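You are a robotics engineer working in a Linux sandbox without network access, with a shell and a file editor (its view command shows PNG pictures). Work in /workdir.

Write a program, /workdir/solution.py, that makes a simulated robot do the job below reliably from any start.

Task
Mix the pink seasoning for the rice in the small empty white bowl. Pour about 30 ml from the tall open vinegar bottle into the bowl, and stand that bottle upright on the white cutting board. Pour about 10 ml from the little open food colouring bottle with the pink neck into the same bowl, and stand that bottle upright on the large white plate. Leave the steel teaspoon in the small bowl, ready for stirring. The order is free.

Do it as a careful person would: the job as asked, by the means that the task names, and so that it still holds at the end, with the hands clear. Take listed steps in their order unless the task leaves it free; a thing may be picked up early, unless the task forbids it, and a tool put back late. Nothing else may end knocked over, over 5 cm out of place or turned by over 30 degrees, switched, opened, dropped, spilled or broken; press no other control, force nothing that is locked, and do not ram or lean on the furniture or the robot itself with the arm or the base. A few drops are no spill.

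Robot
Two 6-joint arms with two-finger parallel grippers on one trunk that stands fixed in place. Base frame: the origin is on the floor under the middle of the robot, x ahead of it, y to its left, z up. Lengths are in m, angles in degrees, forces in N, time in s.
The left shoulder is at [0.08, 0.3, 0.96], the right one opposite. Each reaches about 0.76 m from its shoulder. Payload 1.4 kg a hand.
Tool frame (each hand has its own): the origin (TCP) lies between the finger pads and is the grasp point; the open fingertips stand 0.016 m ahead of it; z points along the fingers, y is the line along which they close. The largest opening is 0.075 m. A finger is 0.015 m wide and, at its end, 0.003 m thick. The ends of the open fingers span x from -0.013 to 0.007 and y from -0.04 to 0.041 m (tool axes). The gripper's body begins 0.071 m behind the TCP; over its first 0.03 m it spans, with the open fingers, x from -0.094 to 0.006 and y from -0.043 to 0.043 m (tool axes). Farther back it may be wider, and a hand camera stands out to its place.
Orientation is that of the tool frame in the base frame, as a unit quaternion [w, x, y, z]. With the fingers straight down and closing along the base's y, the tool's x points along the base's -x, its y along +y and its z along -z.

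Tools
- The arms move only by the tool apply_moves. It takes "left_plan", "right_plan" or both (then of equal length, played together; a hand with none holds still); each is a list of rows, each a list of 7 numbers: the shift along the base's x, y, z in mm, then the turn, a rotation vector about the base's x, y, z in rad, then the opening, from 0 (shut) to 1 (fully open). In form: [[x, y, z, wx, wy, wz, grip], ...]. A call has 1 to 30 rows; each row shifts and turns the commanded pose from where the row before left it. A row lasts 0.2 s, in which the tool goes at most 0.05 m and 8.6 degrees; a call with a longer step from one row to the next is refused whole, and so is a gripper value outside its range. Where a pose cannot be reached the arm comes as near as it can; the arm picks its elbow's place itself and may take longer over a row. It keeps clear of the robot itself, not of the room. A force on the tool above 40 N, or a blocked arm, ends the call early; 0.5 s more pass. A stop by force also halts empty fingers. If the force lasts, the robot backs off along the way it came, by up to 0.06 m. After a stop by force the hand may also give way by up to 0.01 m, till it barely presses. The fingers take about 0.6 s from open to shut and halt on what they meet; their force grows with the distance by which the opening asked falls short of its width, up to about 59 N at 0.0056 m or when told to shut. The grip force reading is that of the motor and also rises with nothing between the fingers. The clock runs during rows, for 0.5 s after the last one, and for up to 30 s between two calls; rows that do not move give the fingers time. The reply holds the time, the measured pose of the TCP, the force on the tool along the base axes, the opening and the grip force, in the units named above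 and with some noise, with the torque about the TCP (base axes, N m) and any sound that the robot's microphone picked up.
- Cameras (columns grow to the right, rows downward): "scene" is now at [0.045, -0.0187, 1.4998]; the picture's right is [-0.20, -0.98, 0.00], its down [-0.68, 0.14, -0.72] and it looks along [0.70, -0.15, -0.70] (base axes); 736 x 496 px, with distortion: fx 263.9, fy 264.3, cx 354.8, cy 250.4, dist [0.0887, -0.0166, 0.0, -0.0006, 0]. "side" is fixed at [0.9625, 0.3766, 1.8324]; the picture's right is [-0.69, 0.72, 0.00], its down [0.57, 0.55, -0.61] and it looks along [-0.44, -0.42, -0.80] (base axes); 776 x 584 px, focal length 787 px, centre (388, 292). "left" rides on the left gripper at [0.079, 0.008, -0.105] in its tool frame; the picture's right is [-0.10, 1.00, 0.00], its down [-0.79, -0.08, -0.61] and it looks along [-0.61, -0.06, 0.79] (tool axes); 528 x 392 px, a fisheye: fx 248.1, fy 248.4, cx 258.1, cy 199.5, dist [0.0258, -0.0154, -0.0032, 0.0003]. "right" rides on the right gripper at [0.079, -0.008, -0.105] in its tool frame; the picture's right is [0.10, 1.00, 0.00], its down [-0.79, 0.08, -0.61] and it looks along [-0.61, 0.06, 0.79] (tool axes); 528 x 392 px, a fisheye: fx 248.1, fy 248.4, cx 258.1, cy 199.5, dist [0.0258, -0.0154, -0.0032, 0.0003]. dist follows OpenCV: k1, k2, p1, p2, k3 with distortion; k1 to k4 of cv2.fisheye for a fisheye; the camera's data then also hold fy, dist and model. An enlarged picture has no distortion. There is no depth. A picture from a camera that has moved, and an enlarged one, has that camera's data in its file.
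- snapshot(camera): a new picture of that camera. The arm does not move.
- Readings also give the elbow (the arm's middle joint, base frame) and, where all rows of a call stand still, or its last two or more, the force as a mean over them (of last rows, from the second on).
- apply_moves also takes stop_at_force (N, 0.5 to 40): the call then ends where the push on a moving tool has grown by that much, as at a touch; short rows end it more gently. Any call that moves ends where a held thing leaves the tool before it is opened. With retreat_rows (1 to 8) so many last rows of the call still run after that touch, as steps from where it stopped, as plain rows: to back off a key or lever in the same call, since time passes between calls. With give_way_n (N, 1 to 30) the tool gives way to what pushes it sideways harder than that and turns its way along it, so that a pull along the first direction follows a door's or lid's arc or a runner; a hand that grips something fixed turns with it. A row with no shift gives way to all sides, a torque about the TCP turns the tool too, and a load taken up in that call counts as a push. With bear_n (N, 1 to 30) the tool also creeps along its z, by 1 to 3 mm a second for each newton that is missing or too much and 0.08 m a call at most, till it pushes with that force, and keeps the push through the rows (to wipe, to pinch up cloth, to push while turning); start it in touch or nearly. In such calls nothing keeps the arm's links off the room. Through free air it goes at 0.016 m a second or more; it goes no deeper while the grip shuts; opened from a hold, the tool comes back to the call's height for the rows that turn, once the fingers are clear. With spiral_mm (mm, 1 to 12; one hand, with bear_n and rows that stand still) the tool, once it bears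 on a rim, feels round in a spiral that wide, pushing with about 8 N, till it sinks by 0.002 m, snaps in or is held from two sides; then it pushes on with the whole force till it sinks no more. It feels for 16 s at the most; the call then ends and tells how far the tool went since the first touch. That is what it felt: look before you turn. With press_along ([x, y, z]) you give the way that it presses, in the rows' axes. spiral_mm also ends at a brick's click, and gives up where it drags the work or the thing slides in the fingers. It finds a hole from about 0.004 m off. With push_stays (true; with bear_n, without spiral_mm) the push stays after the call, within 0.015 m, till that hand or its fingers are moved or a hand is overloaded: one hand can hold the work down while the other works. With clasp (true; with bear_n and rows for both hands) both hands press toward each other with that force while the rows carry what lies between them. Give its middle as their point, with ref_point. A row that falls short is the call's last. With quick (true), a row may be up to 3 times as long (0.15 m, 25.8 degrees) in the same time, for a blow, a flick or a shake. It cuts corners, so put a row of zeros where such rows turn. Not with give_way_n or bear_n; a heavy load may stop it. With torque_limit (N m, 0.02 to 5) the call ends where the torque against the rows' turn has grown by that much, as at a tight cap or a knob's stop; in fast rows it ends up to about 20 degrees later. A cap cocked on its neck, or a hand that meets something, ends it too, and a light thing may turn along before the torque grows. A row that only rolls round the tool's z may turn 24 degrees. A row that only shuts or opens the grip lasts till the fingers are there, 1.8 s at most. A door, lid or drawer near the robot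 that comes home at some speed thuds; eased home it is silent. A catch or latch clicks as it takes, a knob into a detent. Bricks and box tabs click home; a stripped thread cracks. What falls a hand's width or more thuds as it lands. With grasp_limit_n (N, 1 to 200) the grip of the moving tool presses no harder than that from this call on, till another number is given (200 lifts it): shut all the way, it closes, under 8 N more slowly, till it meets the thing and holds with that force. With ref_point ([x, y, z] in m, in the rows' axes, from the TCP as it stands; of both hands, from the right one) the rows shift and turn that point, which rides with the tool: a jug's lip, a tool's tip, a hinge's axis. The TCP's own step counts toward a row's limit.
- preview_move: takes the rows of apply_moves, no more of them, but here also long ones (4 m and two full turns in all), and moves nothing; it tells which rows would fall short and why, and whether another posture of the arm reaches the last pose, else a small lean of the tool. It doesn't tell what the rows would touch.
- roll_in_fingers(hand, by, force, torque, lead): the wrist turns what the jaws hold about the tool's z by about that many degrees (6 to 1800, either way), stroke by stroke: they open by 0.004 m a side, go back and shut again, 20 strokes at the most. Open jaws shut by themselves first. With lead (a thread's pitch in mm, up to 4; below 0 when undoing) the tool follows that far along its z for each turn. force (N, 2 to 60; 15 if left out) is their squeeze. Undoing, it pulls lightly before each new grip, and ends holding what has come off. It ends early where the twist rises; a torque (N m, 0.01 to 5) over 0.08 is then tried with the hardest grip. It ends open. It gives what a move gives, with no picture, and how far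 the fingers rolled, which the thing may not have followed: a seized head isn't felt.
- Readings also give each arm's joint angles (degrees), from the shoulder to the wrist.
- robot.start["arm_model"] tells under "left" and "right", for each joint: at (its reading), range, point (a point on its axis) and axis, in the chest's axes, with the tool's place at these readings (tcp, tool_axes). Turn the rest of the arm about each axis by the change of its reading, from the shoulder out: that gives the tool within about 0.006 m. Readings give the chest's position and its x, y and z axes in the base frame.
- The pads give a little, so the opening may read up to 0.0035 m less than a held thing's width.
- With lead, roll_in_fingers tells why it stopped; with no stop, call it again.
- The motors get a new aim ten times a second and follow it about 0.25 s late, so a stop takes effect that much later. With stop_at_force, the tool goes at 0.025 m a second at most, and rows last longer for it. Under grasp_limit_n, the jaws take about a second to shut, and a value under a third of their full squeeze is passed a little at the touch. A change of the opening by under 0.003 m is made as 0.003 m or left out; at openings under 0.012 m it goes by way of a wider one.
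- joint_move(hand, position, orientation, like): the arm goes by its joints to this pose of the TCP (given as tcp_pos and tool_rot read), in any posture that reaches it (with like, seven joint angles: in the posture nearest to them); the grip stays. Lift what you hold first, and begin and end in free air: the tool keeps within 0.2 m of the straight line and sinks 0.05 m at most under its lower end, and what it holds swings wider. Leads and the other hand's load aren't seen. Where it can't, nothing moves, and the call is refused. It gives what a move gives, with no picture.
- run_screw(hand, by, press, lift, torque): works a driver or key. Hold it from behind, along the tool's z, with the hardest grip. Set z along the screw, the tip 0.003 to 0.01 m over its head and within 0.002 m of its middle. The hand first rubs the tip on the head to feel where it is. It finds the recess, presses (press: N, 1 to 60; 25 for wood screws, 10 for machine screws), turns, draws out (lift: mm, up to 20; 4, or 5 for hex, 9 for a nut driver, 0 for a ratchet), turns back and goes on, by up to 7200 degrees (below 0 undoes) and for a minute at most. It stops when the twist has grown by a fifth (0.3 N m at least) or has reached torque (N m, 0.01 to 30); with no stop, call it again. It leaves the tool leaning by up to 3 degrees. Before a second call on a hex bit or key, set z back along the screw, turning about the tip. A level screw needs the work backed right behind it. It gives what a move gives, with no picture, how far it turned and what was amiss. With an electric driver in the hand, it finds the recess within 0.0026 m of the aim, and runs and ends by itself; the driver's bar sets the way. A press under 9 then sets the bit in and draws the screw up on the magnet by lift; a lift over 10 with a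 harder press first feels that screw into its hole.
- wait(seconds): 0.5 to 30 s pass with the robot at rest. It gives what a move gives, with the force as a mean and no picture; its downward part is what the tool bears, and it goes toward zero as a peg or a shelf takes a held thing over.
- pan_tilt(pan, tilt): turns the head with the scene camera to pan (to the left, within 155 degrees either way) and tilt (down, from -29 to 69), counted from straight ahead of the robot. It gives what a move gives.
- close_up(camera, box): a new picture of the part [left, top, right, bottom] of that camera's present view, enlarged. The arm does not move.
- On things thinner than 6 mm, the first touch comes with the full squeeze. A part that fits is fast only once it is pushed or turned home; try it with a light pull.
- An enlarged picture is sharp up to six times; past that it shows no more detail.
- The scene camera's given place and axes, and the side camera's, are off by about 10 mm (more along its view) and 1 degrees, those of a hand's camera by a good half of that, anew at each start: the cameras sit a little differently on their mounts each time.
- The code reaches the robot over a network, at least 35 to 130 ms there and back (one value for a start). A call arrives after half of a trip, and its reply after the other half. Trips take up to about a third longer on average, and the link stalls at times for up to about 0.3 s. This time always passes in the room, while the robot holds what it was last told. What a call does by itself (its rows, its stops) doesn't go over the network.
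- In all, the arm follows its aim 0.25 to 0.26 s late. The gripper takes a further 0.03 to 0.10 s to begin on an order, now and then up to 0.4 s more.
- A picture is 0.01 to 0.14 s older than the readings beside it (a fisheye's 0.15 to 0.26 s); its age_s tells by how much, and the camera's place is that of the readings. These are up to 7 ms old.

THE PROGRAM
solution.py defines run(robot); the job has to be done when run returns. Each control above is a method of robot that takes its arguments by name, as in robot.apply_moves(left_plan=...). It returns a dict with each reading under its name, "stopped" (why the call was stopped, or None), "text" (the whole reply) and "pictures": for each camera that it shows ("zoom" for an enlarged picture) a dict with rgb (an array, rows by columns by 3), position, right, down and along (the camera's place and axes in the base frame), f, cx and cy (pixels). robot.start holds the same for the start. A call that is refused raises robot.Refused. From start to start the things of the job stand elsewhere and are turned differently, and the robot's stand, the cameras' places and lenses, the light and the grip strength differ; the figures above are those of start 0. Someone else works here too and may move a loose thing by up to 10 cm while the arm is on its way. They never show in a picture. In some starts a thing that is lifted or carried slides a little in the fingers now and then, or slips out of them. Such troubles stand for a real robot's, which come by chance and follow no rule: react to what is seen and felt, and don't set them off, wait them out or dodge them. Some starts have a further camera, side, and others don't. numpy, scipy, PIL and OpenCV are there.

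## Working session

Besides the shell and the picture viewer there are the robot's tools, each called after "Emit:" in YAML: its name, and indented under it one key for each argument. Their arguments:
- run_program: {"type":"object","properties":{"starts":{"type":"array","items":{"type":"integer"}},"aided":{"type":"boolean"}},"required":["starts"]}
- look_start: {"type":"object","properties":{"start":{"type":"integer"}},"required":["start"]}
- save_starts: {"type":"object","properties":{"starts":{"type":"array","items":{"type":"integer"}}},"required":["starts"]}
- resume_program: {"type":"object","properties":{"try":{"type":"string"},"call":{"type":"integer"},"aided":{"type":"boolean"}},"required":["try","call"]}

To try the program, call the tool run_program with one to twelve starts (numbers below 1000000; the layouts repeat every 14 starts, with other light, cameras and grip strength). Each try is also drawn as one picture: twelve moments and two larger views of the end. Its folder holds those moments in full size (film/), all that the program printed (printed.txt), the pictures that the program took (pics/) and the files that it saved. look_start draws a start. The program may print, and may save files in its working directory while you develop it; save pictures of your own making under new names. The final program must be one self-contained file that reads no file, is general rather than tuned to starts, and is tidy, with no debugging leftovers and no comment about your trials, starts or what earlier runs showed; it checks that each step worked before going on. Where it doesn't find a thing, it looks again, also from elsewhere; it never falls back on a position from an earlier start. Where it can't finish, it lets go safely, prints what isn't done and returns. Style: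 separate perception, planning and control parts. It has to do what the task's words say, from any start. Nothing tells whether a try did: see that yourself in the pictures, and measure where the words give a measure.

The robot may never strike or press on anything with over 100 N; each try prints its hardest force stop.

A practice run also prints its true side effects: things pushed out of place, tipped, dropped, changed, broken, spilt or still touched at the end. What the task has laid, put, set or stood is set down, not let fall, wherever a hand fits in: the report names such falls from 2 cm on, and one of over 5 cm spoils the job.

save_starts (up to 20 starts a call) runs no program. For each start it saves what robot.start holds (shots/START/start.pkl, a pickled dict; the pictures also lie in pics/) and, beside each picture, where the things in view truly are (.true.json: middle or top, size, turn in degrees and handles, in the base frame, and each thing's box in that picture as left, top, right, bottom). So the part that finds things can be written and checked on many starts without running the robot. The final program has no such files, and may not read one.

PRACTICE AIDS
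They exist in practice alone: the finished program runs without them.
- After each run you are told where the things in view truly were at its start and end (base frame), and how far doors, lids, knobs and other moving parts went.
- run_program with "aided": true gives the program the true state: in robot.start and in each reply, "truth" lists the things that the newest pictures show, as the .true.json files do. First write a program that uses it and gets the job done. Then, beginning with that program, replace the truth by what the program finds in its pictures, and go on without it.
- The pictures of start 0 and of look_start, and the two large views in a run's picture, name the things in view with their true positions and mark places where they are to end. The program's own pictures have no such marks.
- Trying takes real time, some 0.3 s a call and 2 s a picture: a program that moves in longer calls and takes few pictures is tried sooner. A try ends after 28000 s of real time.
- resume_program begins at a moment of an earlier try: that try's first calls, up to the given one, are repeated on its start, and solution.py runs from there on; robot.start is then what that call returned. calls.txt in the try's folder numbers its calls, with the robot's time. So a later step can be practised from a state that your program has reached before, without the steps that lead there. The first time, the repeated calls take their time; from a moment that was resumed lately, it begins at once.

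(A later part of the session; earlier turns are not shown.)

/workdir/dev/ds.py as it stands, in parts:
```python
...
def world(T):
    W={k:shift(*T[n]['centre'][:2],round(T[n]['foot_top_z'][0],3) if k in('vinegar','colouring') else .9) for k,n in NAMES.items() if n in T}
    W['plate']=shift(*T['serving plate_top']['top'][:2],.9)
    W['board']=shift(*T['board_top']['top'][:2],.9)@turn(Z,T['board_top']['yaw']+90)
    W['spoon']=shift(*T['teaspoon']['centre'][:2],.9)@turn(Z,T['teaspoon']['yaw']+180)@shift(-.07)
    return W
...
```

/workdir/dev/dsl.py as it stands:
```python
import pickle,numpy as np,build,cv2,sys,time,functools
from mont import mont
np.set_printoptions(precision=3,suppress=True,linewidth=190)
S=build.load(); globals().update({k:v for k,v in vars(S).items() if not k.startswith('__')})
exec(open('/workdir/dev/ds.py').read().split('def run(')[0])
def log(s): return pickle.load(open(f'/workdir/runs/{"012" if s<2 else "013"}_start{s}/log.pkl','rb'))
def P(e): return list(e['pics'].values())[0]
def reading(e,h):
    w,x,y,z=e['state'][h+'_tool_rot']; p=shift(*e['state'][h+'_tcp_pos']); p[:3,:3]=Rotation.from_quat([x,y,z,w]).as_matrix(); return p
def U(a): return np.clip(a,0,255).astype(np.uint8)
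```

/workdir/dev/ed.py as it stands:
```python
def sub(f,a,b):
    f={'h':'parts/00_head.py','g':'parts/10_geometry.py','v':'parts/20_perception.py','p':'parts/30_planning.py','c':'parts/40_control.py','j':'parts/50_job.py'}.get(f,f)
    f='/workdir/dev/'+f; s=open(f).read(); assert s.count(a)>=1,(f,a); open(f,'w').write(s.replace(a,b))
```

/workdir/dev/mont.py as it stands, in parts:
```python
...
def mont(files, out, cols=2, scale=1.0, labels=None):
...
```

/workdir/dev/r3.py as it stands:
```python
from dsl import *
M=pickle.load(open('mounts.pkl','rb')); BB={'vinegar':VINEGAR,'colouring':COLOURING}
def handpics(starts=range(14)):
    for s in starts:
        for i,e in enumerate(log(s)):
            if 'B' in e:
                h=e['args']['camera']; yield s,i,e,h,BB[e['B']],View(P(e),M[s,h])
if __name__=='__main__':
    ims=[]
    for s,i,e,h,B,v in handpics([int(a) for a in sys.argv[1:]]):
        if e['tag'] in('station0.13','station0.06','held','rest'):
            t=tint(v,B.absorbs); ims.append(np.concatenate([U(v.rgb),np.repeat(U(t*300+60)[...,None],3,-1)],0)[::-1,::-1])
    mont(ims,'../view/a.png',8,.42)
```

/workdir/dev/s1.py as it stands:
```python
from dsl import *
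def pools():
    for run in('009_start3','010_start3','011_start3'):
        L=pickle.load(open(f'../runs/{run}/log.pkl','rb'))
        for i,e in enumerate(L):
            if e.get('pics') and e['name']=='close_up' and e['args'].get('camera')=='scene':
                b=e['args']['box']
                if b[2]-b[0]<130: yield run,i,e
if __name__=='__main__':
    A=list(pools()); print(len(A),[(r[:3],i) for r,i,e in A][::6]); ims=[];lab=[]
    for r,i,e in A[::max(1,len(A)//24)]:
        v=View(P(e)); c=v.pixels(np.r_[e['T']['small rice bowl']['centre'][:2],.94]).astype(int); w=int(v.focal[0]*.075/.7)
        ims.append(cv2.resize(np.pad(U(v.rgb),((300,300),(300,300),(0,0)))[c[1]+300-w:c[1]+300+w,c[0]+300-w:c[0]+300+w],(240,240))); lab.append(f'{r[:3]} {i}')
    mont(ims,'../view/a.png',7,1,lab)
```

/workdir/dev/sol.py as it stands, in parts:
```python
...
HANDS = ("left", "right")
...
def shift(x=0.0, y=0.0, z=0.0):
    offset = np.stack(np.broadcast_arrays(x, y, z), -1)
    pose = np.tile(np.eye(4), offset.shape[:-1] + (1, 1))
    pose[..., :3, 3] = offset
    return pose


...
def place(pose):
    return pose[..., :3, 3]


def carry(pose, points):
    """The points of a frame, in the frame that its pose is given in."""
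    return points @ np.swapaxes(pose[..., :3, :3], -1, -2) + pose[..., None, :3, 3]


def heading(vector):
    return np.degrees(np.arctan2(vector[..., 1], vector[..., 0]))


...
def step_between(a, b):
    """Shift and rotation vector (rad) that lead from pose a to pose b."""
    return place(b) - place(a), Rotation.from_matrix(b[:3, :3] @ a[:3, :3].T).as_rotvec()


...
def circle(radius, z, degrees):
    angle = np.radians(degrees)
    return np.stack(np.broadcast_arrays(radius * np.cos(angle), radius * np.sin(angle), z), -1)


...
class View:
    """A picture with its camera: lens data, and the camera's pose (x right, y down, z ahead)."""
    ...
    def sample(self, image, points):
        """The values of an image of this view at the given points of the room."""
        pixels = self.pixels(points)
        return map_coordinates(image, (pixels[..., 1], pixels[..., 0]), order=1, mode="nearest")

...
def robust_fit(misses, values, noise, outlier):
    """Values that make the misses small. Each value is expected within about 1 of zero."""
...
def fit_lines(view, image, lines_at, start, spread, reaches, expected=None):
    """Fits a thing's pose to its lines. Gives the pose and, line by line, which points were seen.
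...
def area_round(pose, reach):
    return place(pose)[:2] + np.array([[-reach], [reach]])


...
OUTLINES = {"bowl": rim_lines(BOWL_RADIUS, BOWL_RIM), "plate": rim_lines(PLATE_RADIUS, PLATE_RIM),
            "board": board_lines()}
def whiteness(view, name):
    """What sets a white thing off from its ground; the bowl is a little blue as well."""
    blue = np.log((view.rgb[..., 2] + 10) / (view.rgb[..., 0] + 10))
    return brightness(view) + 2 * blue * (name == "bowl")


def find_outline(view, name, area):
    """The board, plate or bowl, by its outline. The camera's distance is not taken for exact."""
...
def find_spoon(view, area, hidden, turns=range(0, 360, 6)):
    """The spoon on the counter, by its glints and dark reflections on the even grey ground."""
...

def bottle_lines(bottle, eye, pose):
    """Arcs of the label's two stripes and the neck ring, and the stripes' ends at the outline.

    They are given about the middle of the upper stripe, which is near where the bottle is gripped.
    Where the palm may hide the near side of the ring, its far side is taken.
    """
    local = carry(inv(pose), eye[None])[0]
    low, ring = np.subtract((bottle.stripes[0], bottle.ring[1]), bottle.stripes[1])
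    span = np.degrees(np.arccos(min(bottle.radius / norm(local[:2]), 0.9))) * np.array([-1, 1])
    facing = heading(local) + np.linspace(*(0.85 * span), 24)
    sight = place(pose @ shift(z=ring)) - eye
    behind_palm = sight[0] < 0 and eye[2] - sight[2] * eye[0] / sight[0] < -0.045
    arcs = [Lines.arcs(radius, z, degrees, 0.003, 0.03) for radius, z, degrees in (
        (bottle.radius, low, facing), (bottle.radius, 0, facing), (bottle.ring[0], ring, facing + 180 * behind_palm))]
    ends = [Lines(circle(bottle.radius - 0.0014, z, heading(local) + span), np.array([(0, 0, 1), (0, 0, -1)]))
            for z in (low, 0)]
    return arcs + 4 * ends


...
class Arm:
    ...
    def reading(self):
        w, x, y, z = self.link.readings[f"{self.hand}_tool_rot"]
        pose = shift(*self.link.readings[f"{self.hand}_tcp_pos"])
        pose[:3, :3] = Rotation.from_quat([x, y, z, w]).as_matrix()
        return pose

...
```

View /workdir/view/a.png

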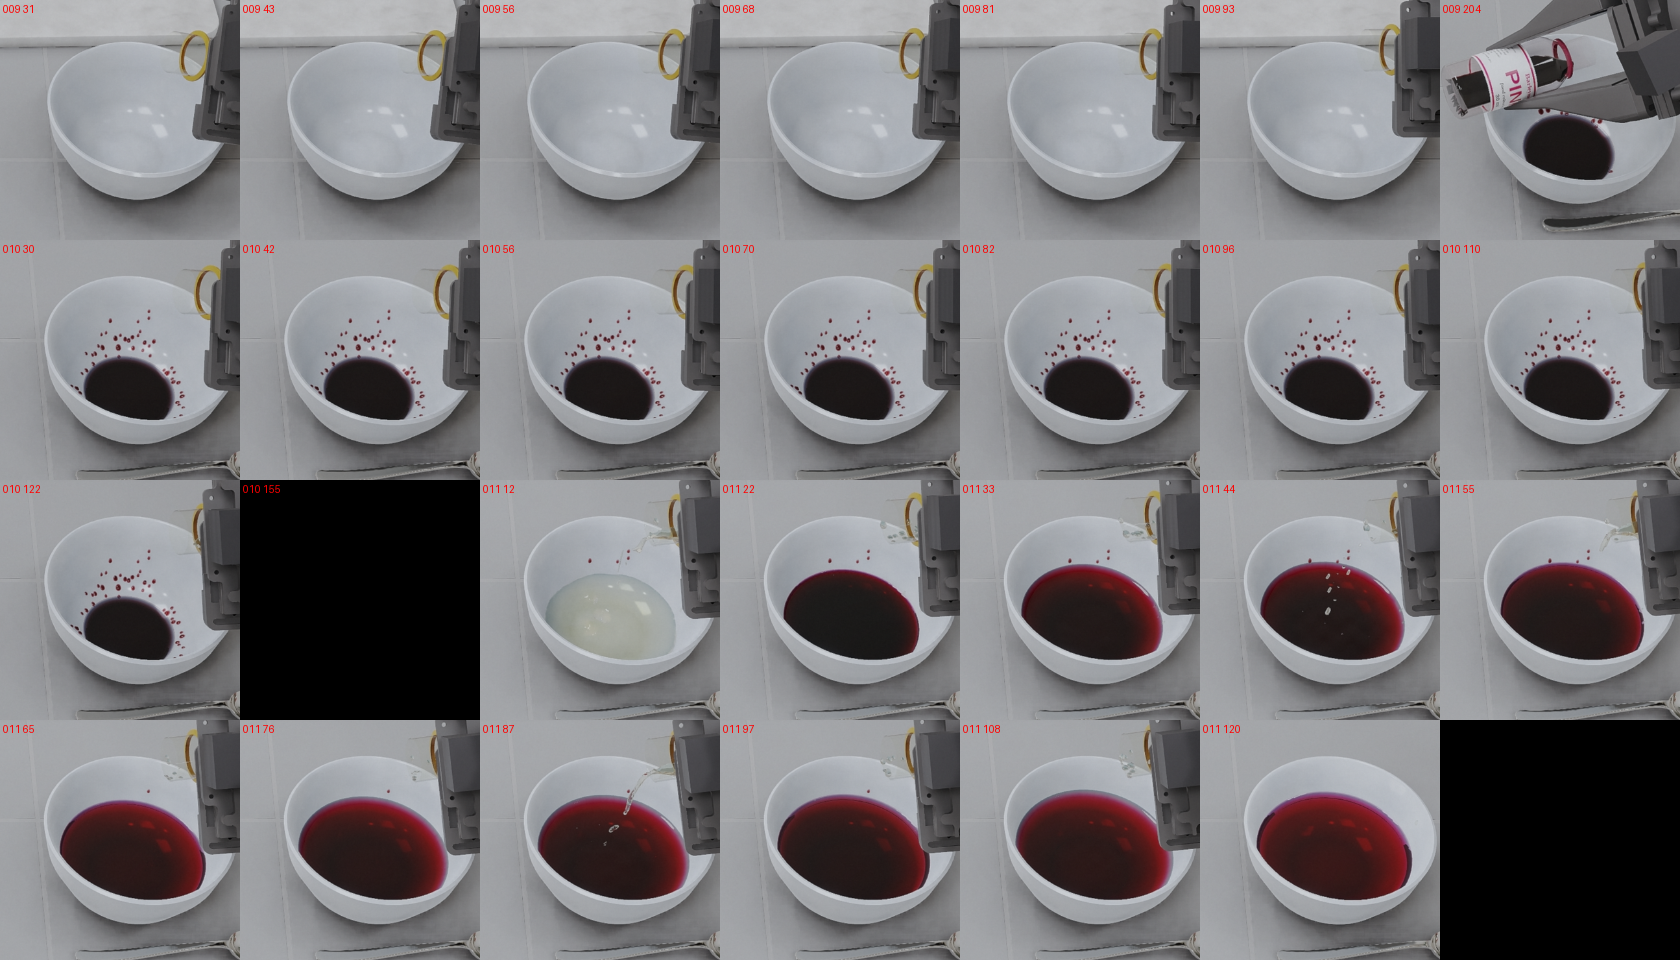

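```bash
cd /workdir/dev; python3 - <<'E'
from ed import sub
sub('h','''SPOON_LENGTH = 0.140
''','''BOWL_INSIDE = np.array([(0.0, 0.0074), (0.016, 0.0075), (0.024, 0.0092), (0.0293, 0.0118), (0.034, 0.0146),
                        (0.0375, 0.0173), (0.040, 0.0197), (0.0431, 0.0236), (0.0453, 0.0277),
                        (0.0486, 0.0345), (0.0520, 0.0470)])  # radius and height
SPOON_LENGTH = 0.140
''')
sub('v','''# ---- the things, as a hand camera''','''def fit_bowl(view, bowl):
    """How well the bowl's rim is seen in an enlarged picture, and its exact pose before the camera."""
    start = find_outline(view, "bowl", area_round(bowl, 0.03))[1]
    pose, seen = fit_lines(view, whiteness(view, "bowl"), lambda _: [OUTLINES["bowl"]], start,
                           (0.02, 0.02, 0.02, 0.7, 0.7, 0), (0.006, 0.003, 0.0015))
    return np.mean(seen), pose


def volume_up_to(radius):
    r = np.linspace(0, radius, 200)
    return 1e6 * np.pi * (r[1:] ** 2 * np.diff(np.interp(r, *BOWL_INSIDE.T))).sum()


def pool_volume(view, bowl):
    """The dark liquid in the bowl, from how far it reaches up the far and side walls. None if unclear."""
    angles = heading(place(bowl) - place(view.pose)) + np.arange(-110, 111, 4)
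    radii = np.arange(0, BOWL_INSIDE[-1, 0], 0.0001)
    walls = circle(radii, np.interp(radii, *BOWL_INSIDE.T), angles[:, None])
    green = gaussian_filter1d(view.sample(view.rgb[..., 1], carry(bowl, walls)), 2, axis=1)
    white = np.median(green[:, radii > 0.046])
    dark = green < 0.4 * white
    if dark[:, radii < 0.015].mean() < 0.3:
        return 0.0
    shores = []
    for line, covered_by_pool in zip(green, dark):
        edge = np.cumsum(np.where(covered_by_pool, 1, -2)).argmax()
        beyond = line[edge:edge + 40]
        shores.append(radii[edge + np.argmax(beyond > 0.8 * beyond.max())])
    across = circle(1, 0, angles)[:, :2]

    def misses(values):
        return np.median(shores) + 0.01 * values[0] + 0.0005 * across @ values[1:] - shores

    values = robust_fit(misses, np.zeros(3), 0.001, 0.0015)
    if (np.abs(misses(values)) < 0.001).mean() < 0.4:
        return None
    return volume_up_to(np.median(shores) + 0.01 * values[0])


# ---- the things, as a hand camera''')
E
cat > s2.py <<'E'
from s1 import *
A=list(pools()); 
for r,i,e in A[::4]:
    v=View(P(e)); t=time.time(); b=shift(*e['T']['small rice bowl']['centre'][:2],.9); q,p=fit_bowl(v,b); V=pool_volume(v,p); m,w=step_between(b,p)
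    print(r[:3],i,round(q,2),(m*1000).round(1),np.degrees(w)[:2].round(1),V and round(V,1),round(time.time()-t,1))
for s in range(14):
  for e in log(s):
    if e['tag'] in('pool','endbowl'):
        v=View(P(e)); b=world(e['T'])['bowl']; q,p=fit_bowl(v,b); m,w=step_between(b,p); print(s,e['tag'],round(q,2),(m*1000).round(0),np.degrees(w)[:2].round(1),pool_volume(v,p),end=' | ')
  print()
print([round(volume_up_to(r),1) for r in(.02,.025,.0293,.035,.04,.0431)])
E
python3 s2.py
```

```text
009 31 0.81 [-3.9 -8.8 -0.5] [-0.   0.5] 0.0 0.0
009 41 0.82 [-4.  -8.7 -0.4] [0.  0.5] 0.0 0.0
009 51 0.87 [-3.5 -8.7 -1. ] [0.1 0.5] 0.0 0.0
009 61 0.88 [-5.9 -8.6  1.6] [-0.2  0.8] 0.0 0.0
009 71 0.89 [-4.3 -8.8 -0. ] [-0.1  0.5] 0.0 0.0
009 81 0.82 [-4.6 -8.7  0.2] [-0.   0.6] 0.0 0.0
009 91 0.87 [-4.6 -8.7  0.2] [-0.1  0.6] 0.0 0.0
009 118 0.0 [-23.4  -7.1   0. ] [0. 0.] 0.0 0.0
009 228 0.04 [-34.6  42.9  12.7] [-0.2 -0.1] 0.0 0.0
010 32 0.83 [-4.1 -8.5 -0.2] [0.1 0.5] 7.7 0.0
010 42 0.84 [-6.3 -8.4  2.2] [-0.1  0.9] 7.6 0.0
010 54 0.82 [-3.7 -8.4 -0.7] [0.3 0.5] 7.7 0.0
010 64 0.86 [-2.3 -8.6 -2.2] [0.3 0.2] 7.8 0.0
010 74 0.89 [-3.7 -8.6 -0.6] [0.1 0.5] 7.7 0.0
010 86 0.8 [-7.5 -8.2  3.5] [-0.1  1. ] 7.5 0.0
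010 96 0.87 [-2.1 -8.8 -2.4] [0.2 0.2] 7.8 0.0
010 106 0.84 [-2.5 -8.7 -1.9] [0.2 0.3] 7.8 0.0
010 118 0.83 [-1.9 -8.8 -2.5] [0.2 0.2] 7.8 0.0
010 128 0.83 [-5.  -8.4  0.7] [0.  0.7] 0.0 0.0
011 3 0.9 [-1.9 -8.7 -2.6] [0.3 0.2] 0.0 0.0
011 12 0.83 [-2.2 -8.7 -2.3] [0.2 0.3] 0.0 0.0
011 20 0.89 [-1.3 -8.8 -3.2] [0.3 0.1] 59.7 0.0
011 29 0.81 [-0.4 -8.8 -4.3] [ 0.5 -0. ] 75.4 0.0
011 37 0.89 [-2.1 -8.8 -2.4] [0.2 0.2] 71.5 0.0
011 46 0.86 [-1.6 -8.6 -3. ] [0.5 0.1] 91.3 0.0
011 55 0.83 [-1.8 -8.7 -2.7] [0.3 0.2] 85.0 0.0
011 63 0.82 [-2.  -8.7 -2.5] [0.2 0.2] 94.6 0.0
011 72 0.88 [-2.9 -8.8 -1.5] [0.1 0.4] 103.5 0.0
011 80 0.82 [-2.  -8.9 -2.5] [0.2 0.2] 102.2 0.0
011 89 0.83 [-2.8 -8.7 -1.6] [0.2 0.3] 118.9 0.0
011 97 0.83 [-2.1 -8.7 -2.4] [0.3 0.2] 119.5 0.0
011 106 0.87 [-2.  -8.7 -2.5] [0.3 0.2] 138.4 0.0
011 114 0.89 [-2.8 -8.8 -1.5] [-0.   0.3] 131.2 0.0
011 142 0.21 [-3.8 -8.1 -0.7] [-0. -0.] None 0.0
0 pool 0.31 [-18.  11.  -2.] [-1.2 -2.1] 0.0 | 0 pool 0.98 [-14.  14.  -3.] [1.  0.9] 0.0 | 0 endbowl 0.97 [-15.  14.  -3.] [0.9 0.9] 0.0 | 
1 pool 0.39 [ 21.   4. -28.] [ 0.1 -3.3] 0.0 | 1 pool 0.98 [-6.  9. 13.] [ 0.  -0.1] 0.0 | 1 endbowl 0.94 [-7.  9. 14.] [-0.1  0. ] 0.0 | 
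2 pool 0.86 [-6. 10. 14.] [ 0.7 -1. ] 0.0 | 2 pool 0.93 [-7. 10. 13.] [ 0.5 -0.6] 0.0 | 2 endbowl 0.9 [-8.  9. 14.] [ 0.4 -0.5] 0.0 | 
3 pool 0.49 [ 24. -17. -45.] [-0.8 -2.7] 0.0 | 3 pool 0.98 [-2. -9. -3.] [0.3 0.2] 0.0 | 3 endbowl 0.94 [-2. -9. -3.] [0.1 0.3] 0.0 | 
4 pool 0.84 [-2.  9.  2.] [0.6 0.5] 0.0 | 4 pool 0.98 [-1.  9.  2.] [0.8 0.3] 0.0 | 4 endbowl 0.96 [-2.  9.  3.] [0.7 0.4] 0.0 | 
5 pool 0.87 [-5.  7. 12.] [ 0.5 -0.8] 0.0 | 5 pool 0.98 [-5.  7. 12.] [ 0.5 -0.4] 0.0 | 5 endbowl 0.97 [-5.  7. 11.] [ 0.3 -0.5] 0.0 | 
6 pool 0.83 [ -4. -16.  16.] [-0.1 -0.4] 0.0 | 6 pool 0.98 [ -4. -15.  16.] [-0.1 -0.3] 0.0 | 
7 pool 0.76 [-8.  7. -3.] [ 0.6 -0.2] 0.0 | 7 pool 0.97 [-7.  7. -3.] [ 0.9 -0.2] 0.0 | 7 endbowl 0.97 [-8.  7. -3.] [ 0.7 -0.1] 0.0 | 
8 pool 0.81 [-15.  10.  25.] [ 0.5 -0.3] 0.0 | 8 pool 0.92 [-14.  10.  24.] [ 0.6 -0.6] 0.0 | 8 endbowl 0.96 [-14.  10.  24.] [ 0.7 -0.5] 0.0 | 
9 pool 0.9 [-11. -15.   1.] [-0.7 -0.3] 0.0 | 9 pool 0.91 [-11. -15.   1.] [-0.6 -0.1] 0.0 | 9 endbowl 0.96 [-11. -15.   1.] [-0.8 -0.1] 0.0 | 
10 pool 0.77 [-10.  -3.  10.] [-0.   0.5] 0.0 | 10 pool 0.97 [-10.  -2.   9.] [0.2 0.6] 0.0 | 10 endbowl 0.93 [-11.  -3.  10.] [0.  0.7] 0.0 | 
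11 pool 0.32 [ -7. -12. -22.] [-0.7 -1.7] 0.0 | 11 pool 0.93 [-19. -12.   3.] [-0.4  0.5] 0.0 | 11 endbowl 0.94 [-20. -12.   5.] [-0.6  0.7] 0.0 | 
12 pool 0.82 [  6. -22.  23.] [-0.4 -1. ] 0.0 | 12 pool 0.88 [  6. -22.  22.] [-0.3 -0.9] 0.0 | 12 endbowl 0.97 [  5. -22.  23.] [-0.5 -0.8] 0.0 | 
13 pool 0.68 [15.  1.  8.] [-1.8  2. ] 0.0 | 13 pool 0.91 [15.  3. 14.] [-0.5 -0.7] 0.0 | 13 endbowl 0.94 [15.  3. 14.] [-0.5 -0.6] 0.0 | 
[np.float64(0.9), np.float64(3.1), np.float64(8.1), np.float64(19.8), np.float64(39.3), np.float64(60.5)]
```

```bash
cd /workdir/dev; cat > s3.py <<'E'
from r3 import *
ims=[];lab=[]
for s in range(14):
    for i,e in enumerate(log(s)):
        if e['tag'] in sys.argv[1:] and e['args']['camera'] in HANDS: ims.append(U(P(e)['rgb'])[::-1,::-1][:,90:440]); lab.append(f"{s} {i} {e['tag']} {e['state'][e['args']['camera']+'_width']}")
mont(ims[:28],'../view/a.png',7,.72,lab)
E
python3 s3.py 'spoon hover'
```

```text
(no output)
```

View /workdir/view/a.png

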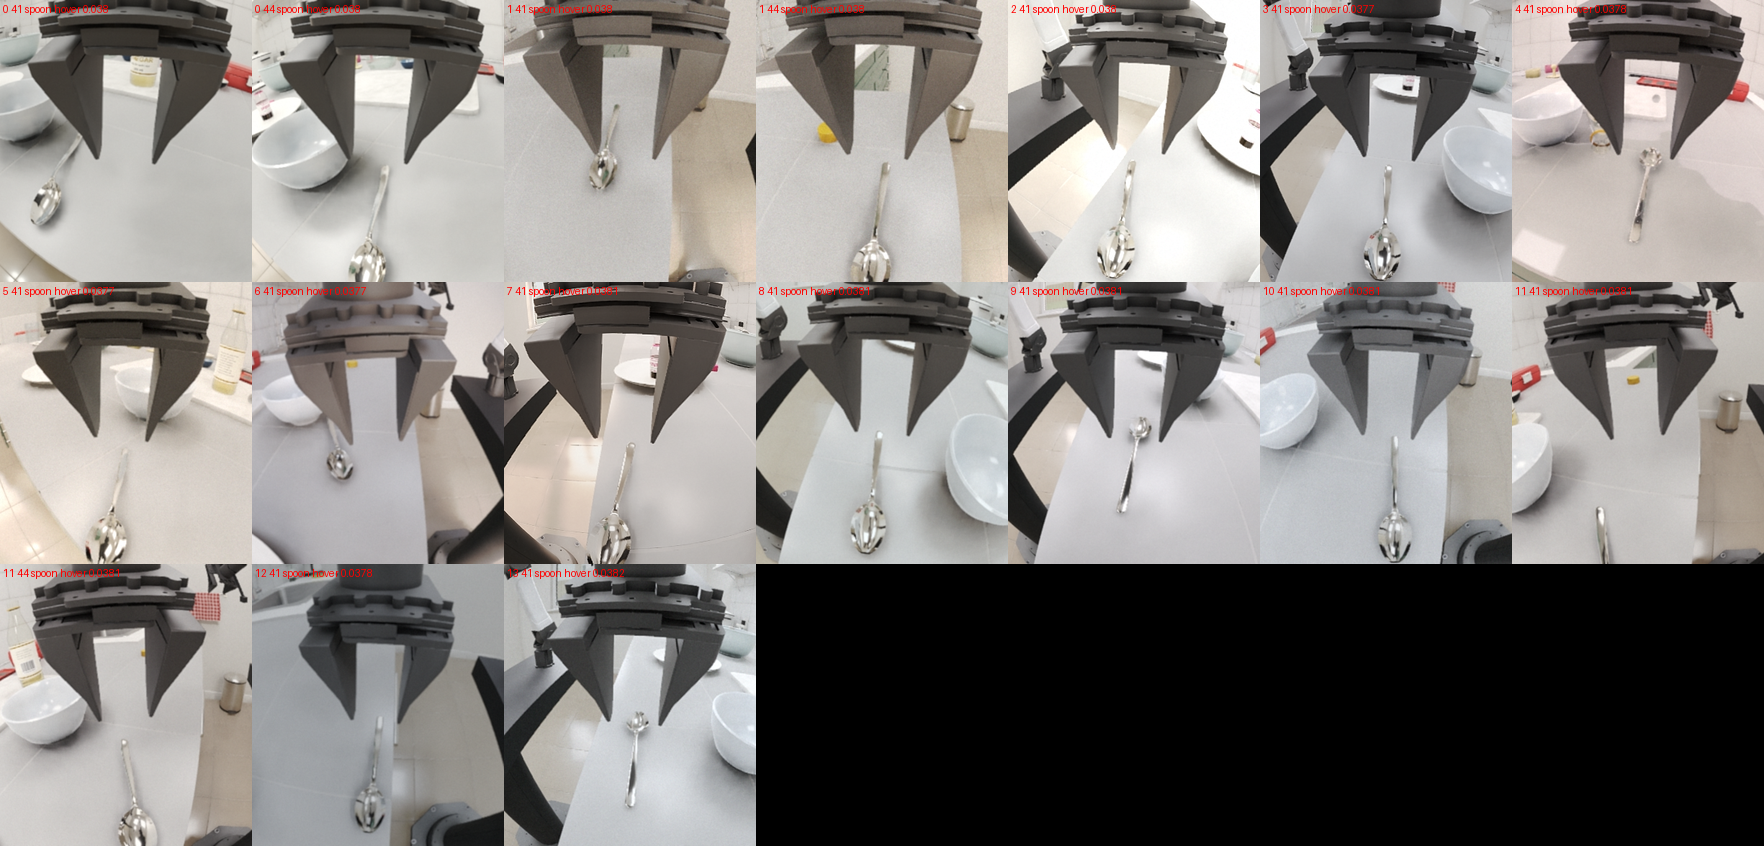

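```bash
cd /workdir/dev; python3 - <<'E'
from ed import sub
sub('v','''def bottle_lines(''','''def fingers_in(view, opening):
    """Where in the picture the fingers are."""
    mask = np.zeros(view.rgb.shape[:2], np.uint8)
    x, out, z = np.array([(0.008, -0.002, 0.018), (0.008, 0.006, 0.018), (0.008, -0.002, -0.05),
                          (0.008, 0.03, -0.05), (-0.09, -0.002, -0.05), (-0.05, -0.002, -0.03)]).T
    for side in (1, -1):
        pixels = view.pixels(place(shift(x, side * (opening / 2 + out), z)))
        cv2.fillConvexPoly(mask, cv2.convexHull(pixels.astype(np.int32)), 1)
    return mask


def bottle_lines(''')
E
cat > s4.py <<'E'
from r3 import *
ims=[];lab=[]
for s in range(14):
    L=log(s)
    for i,e in enumerate(L):
        if e['tag']=='spoon hover':
            h=e['args']['camera']; v=View(P(e),M[s,h]); m=fingers_in(v,e['state'][h+'_width']); v.pose=reading(e,h)@v.pose; ex=reading(e,h)@e['guess']; mid=ex@shift(.07); t=time.time()
            q,p=find_spoon(v,area_round(mid,.04),m,heading(ex[:3,0])+np.arange(-18,19,2)); d=inv(ex@shift(.095))@p@shift(.095)
            tr=inv(ex)@world(e['T'])['spoon']
            print(s,i,round(q,2),(place(d)*1000).round(0),heading(d[:3,0]).round(),'moved' if norm(place(tr))>.01 else '',round(time.time()-t,2))
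            im=U(v.rgb*(1-.3*m[...,None])).copy()
            for u in v.pixels(carry(p,place(shift(np.arange(0,.141,.01),0,.006)))): cv2.circle(im,tuple(int(a) for a in u),2,(255,0,0),-1)
            ims.append(im[::-1,::-1][:,90:440])
mont(ims[:28],'../view/a.png',7,.72)
E
python3 s4.py
```

```text
0 41 0.09 [-21.  56.   0.] 18.0 moved 0.18
0 44 0.57 [11.  7. -0.] -4.0  0.17
1 41 0.06 [  6. -33.  -0.] 16.0 moved 0.17
1 44 0.55 [ 1. -2. -0.] 2.0  0.17
2 41 0.64 [ 1.  1. -0.] 0.0  0.17
3 41 0.75 [ 3. -5.  0.] 4.0  0.18
4 41 0.65 [10. -2. -0.] -4.0  0.17
5 41 0.26 [-3. -2.  0.] 2.0  0.17
6 41 0.21 [ -5. -41.   0.] -6.0 moved 0.17
7 41 0.62 [13.  1. -0.] 2.0  0.17
8 41 0.7 [ 8.  0. -0.] 2.0  0.17
9 41 0.55 [ 3. -1. -0.] -2.0  0.17
10 41 0.65 [-12.  -2.   0.] 4.0  0.18
11 41 0.06 [-21.  53.   0.] 18.0 moved 0.18
11 44 0.5 [-8.  2.  0.] 2.0  0.18
12 41 0.58 [-7.  1.  0.] 2.0  0.17
13 41 0.58 [14.  1. -0.] -2.0  0.18
```

View /workdir/view/a.png

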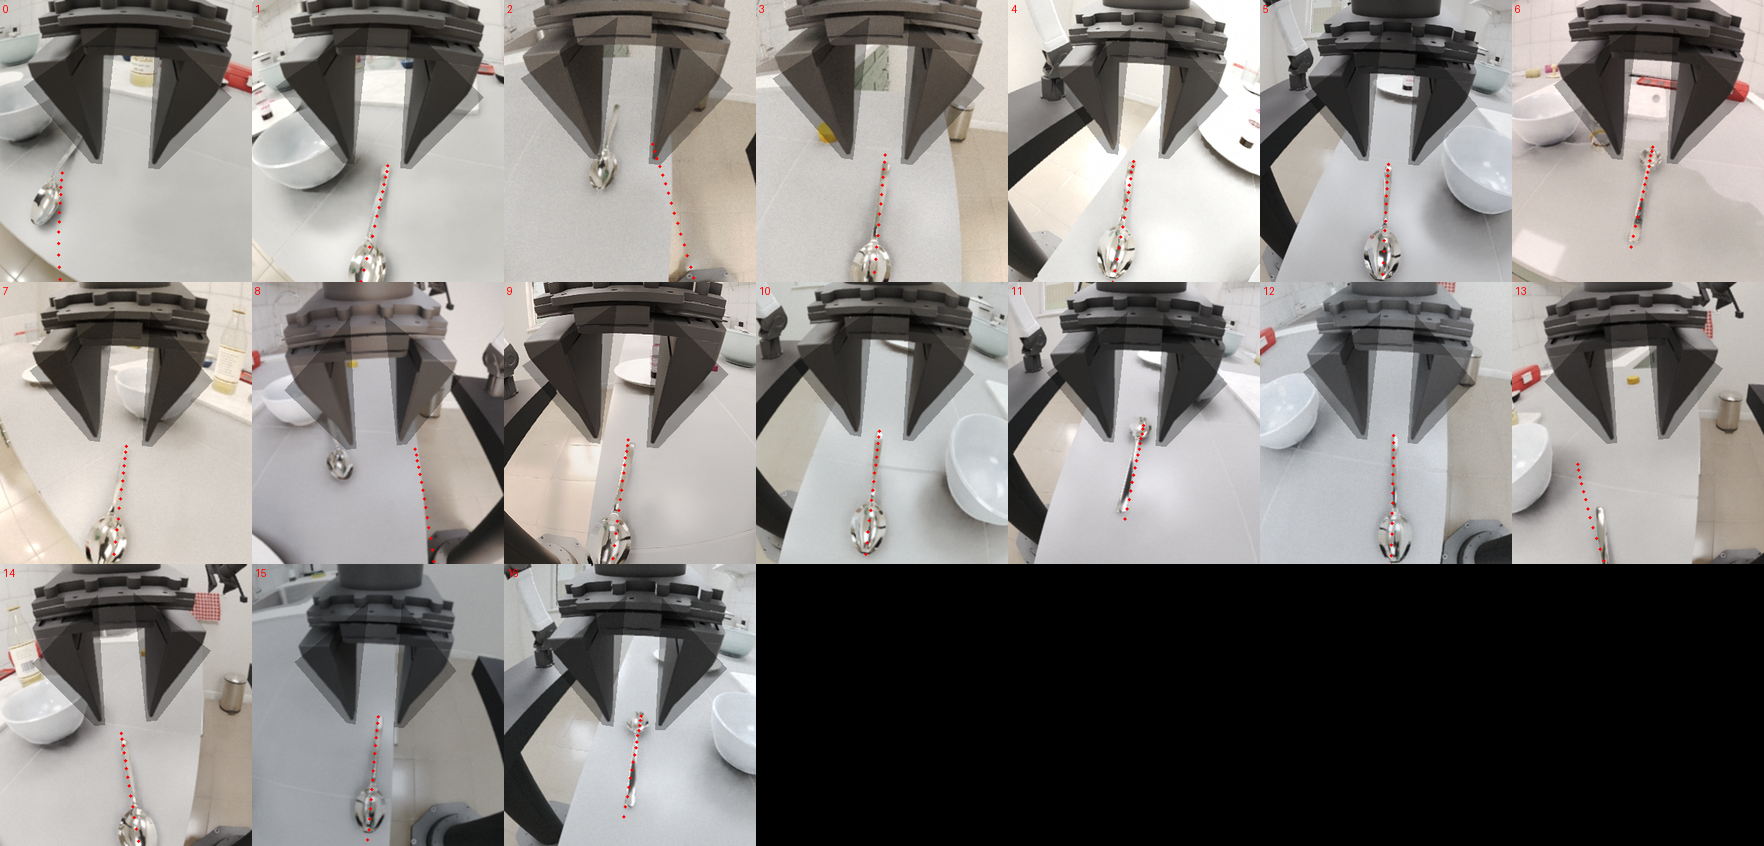

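```bash
cd /workdir/dev; cat > s5.py <<'E'
from r3 import *
ims=[];lab=[]
for s in (0,1,2,3,5,7,8,9,10,11,12,13):
    L=log(s)
    for i,e in enumerate(L):
        if e['tag']=='spoon over': ims.append(U(P(e)['rgb'])[::-1,::-1][42:,90:440]); lab.append(f"{s} {e['state'][e['args']['camera']+'_width']}"); T=e['T']['teaspoon']
        if e['tag']=='endbowl': ims.append(cv2.resize(U(P(e)['rgb']),(350,350))); lab.append(str(s)); print(s,T['tilt'],T['foot_top_z'],e['T']['teaspoon'],e['T']['small rice bowl']['centre'])
mont(ims[:28],'../view/a.png',8,.62,lab)
E
python3 s5.py
```

```text
0 52 [0.949, 1.068] {'name': 'teaspoon', 'centre': [0.543, -0.025, 0.953], 'size': [0.14, 0.029, 0.014], 'yaw': -147.0, 'tilt': 40, 'foot_top_z': [0.902, 1.003], 'handles': [[0.556, -0.017, 0.965]]} [0.502, -0.042, 0.93]
1 51 [0.97, 1.088] {'name': 'teaspoon', 'centre': [0.589, -0.099, 0.952], 'size': [0.14, 0.029, 0.014], 'yaw': -161.0, 'tilt': 38, 'foot_top_z': [0.902, 1.001], 'handles': [[0.604, -0.094, 0.963]]} [0.552, -0.116, 0.93]
2 51 [0.963, 1.082] {'name': 'teaspoon', 'centre': [0.559, 0.024, 0.953], 'size': [0.14, 0.029, 0.014], 'yaw': -134.0, 'tilt': 39, 'foot_top_z': [0.903, 1.003], 'handles': [[0.57, 0.034, 0.965]]} [0.529, -0.008, 0.93]
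3 101 [0.96, 1.077] {'name': 'teaspoon', 'centre': [0.559, -0.127, 0.95], 'size': [0.14, 0.029, 0.014], 'yaw': -162.0, 'tilt': 38, 'foot_top_z': [0.9, 0.999], 'handles': [[0.574, -0.122, 0.961]]} [0.524, -0.128, 0.93]
5 54 [0.958, 1.081] {'name': 'teaspoon', 'centre': [0.572, 0.015, 0.952], 'size': [0.14, 0.029, 0.014], 'yaw': -145.0, 'tilt': 39, 'foot_top_z': [0.903, 1.002], 'handles': [[0.584, 0.024, 0.964]]} [0.537, -0.008, 0.93]
7 93 [0.961, 1.074] {'name': 'teaspoon', 'centre': [0.596, -0.126, 0.949], 'size': [0.14, 0.029, 0.014], 'yaw': -175.0, 'tilt': 36, 'foot_top_z': [0.903, 0.996], 'handles': [[0.612, -0.125, 0.961]]} [0.563, -0.138, 0.93]
8 58 [0.956, 1.082] {'name': 'teaspoon', 'centre': [0.553, -0.027, 0.95], 'size': [0.14, 0.029, 0.014], 'yaw': -139.0, 'tilt': 36, 'foot_top_z': [0.902, 0.997], 'handles': [[0.565, -0.017, 0.961]]} [0.524, -0.049, 0.93]
9 116 [0.97, 1.087] {'name': 'teaspoon', 'centre': [0.537, 0.029, 0.95], 'size': [0.14, 0.029, 0.014], 'yaw': 121.0, 'tilt': 121, 'foot_top_z': [0.901, 0.999], 'handles': [[0.546, 0.015, 0.96]]} [0.519, 0.055, 0.93]
10 85 [0.949, 1.071] {'name': 'teaspoon', 'centre': [0.63, -0.12, 0.949], 'size': [0.14, 0.029, 0.014], 'yaw': 168.0, 'tilt': 37, 'foot_top_z': [0.901, 0.998], 'handles': [[0.646, -0.123, 0.96]]} [0.6, -0.107, 0.93]
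11 96 [0.977, 1.094] {'name': 'teaspoon', 'centre': [0.555, 0.042, 0.948], 'size': [0.14, 0.029, 0.014], 'yaw': 137.0, 'tilt': 36, 'foot_top_z': [0.901, 0.996], 'handles': [[0.567, 0.031, 0.959]]} [0.528, 0.059, 0.93]
12 56 [0.959, 1.083] {'name': 'teaspoon', 'centre': [0.601, 0.004, 0.95], 'size': [0.14, 0.029, 0.014], 'yaw': -99.0, 'tilt': 37, 'foot_top_z': [0.901, 0.998], 'handles': [[0.603, 0.02, 0.961]]} [0.595, -0.03, 0.93]
13 63 [0.963, 1.089] {'name': 'teaspoon', 'centre': [0.544, -0.114, 0.949], 'size': [0.14, 0.029, 0.014], 'yaw': 111.0, 'tilt': 36, 'foot_top_z': [0.902, 0.996], 'handles': [[0.55, -0.129, 0.96]]} [0.527, -0.084, 0.93]
```

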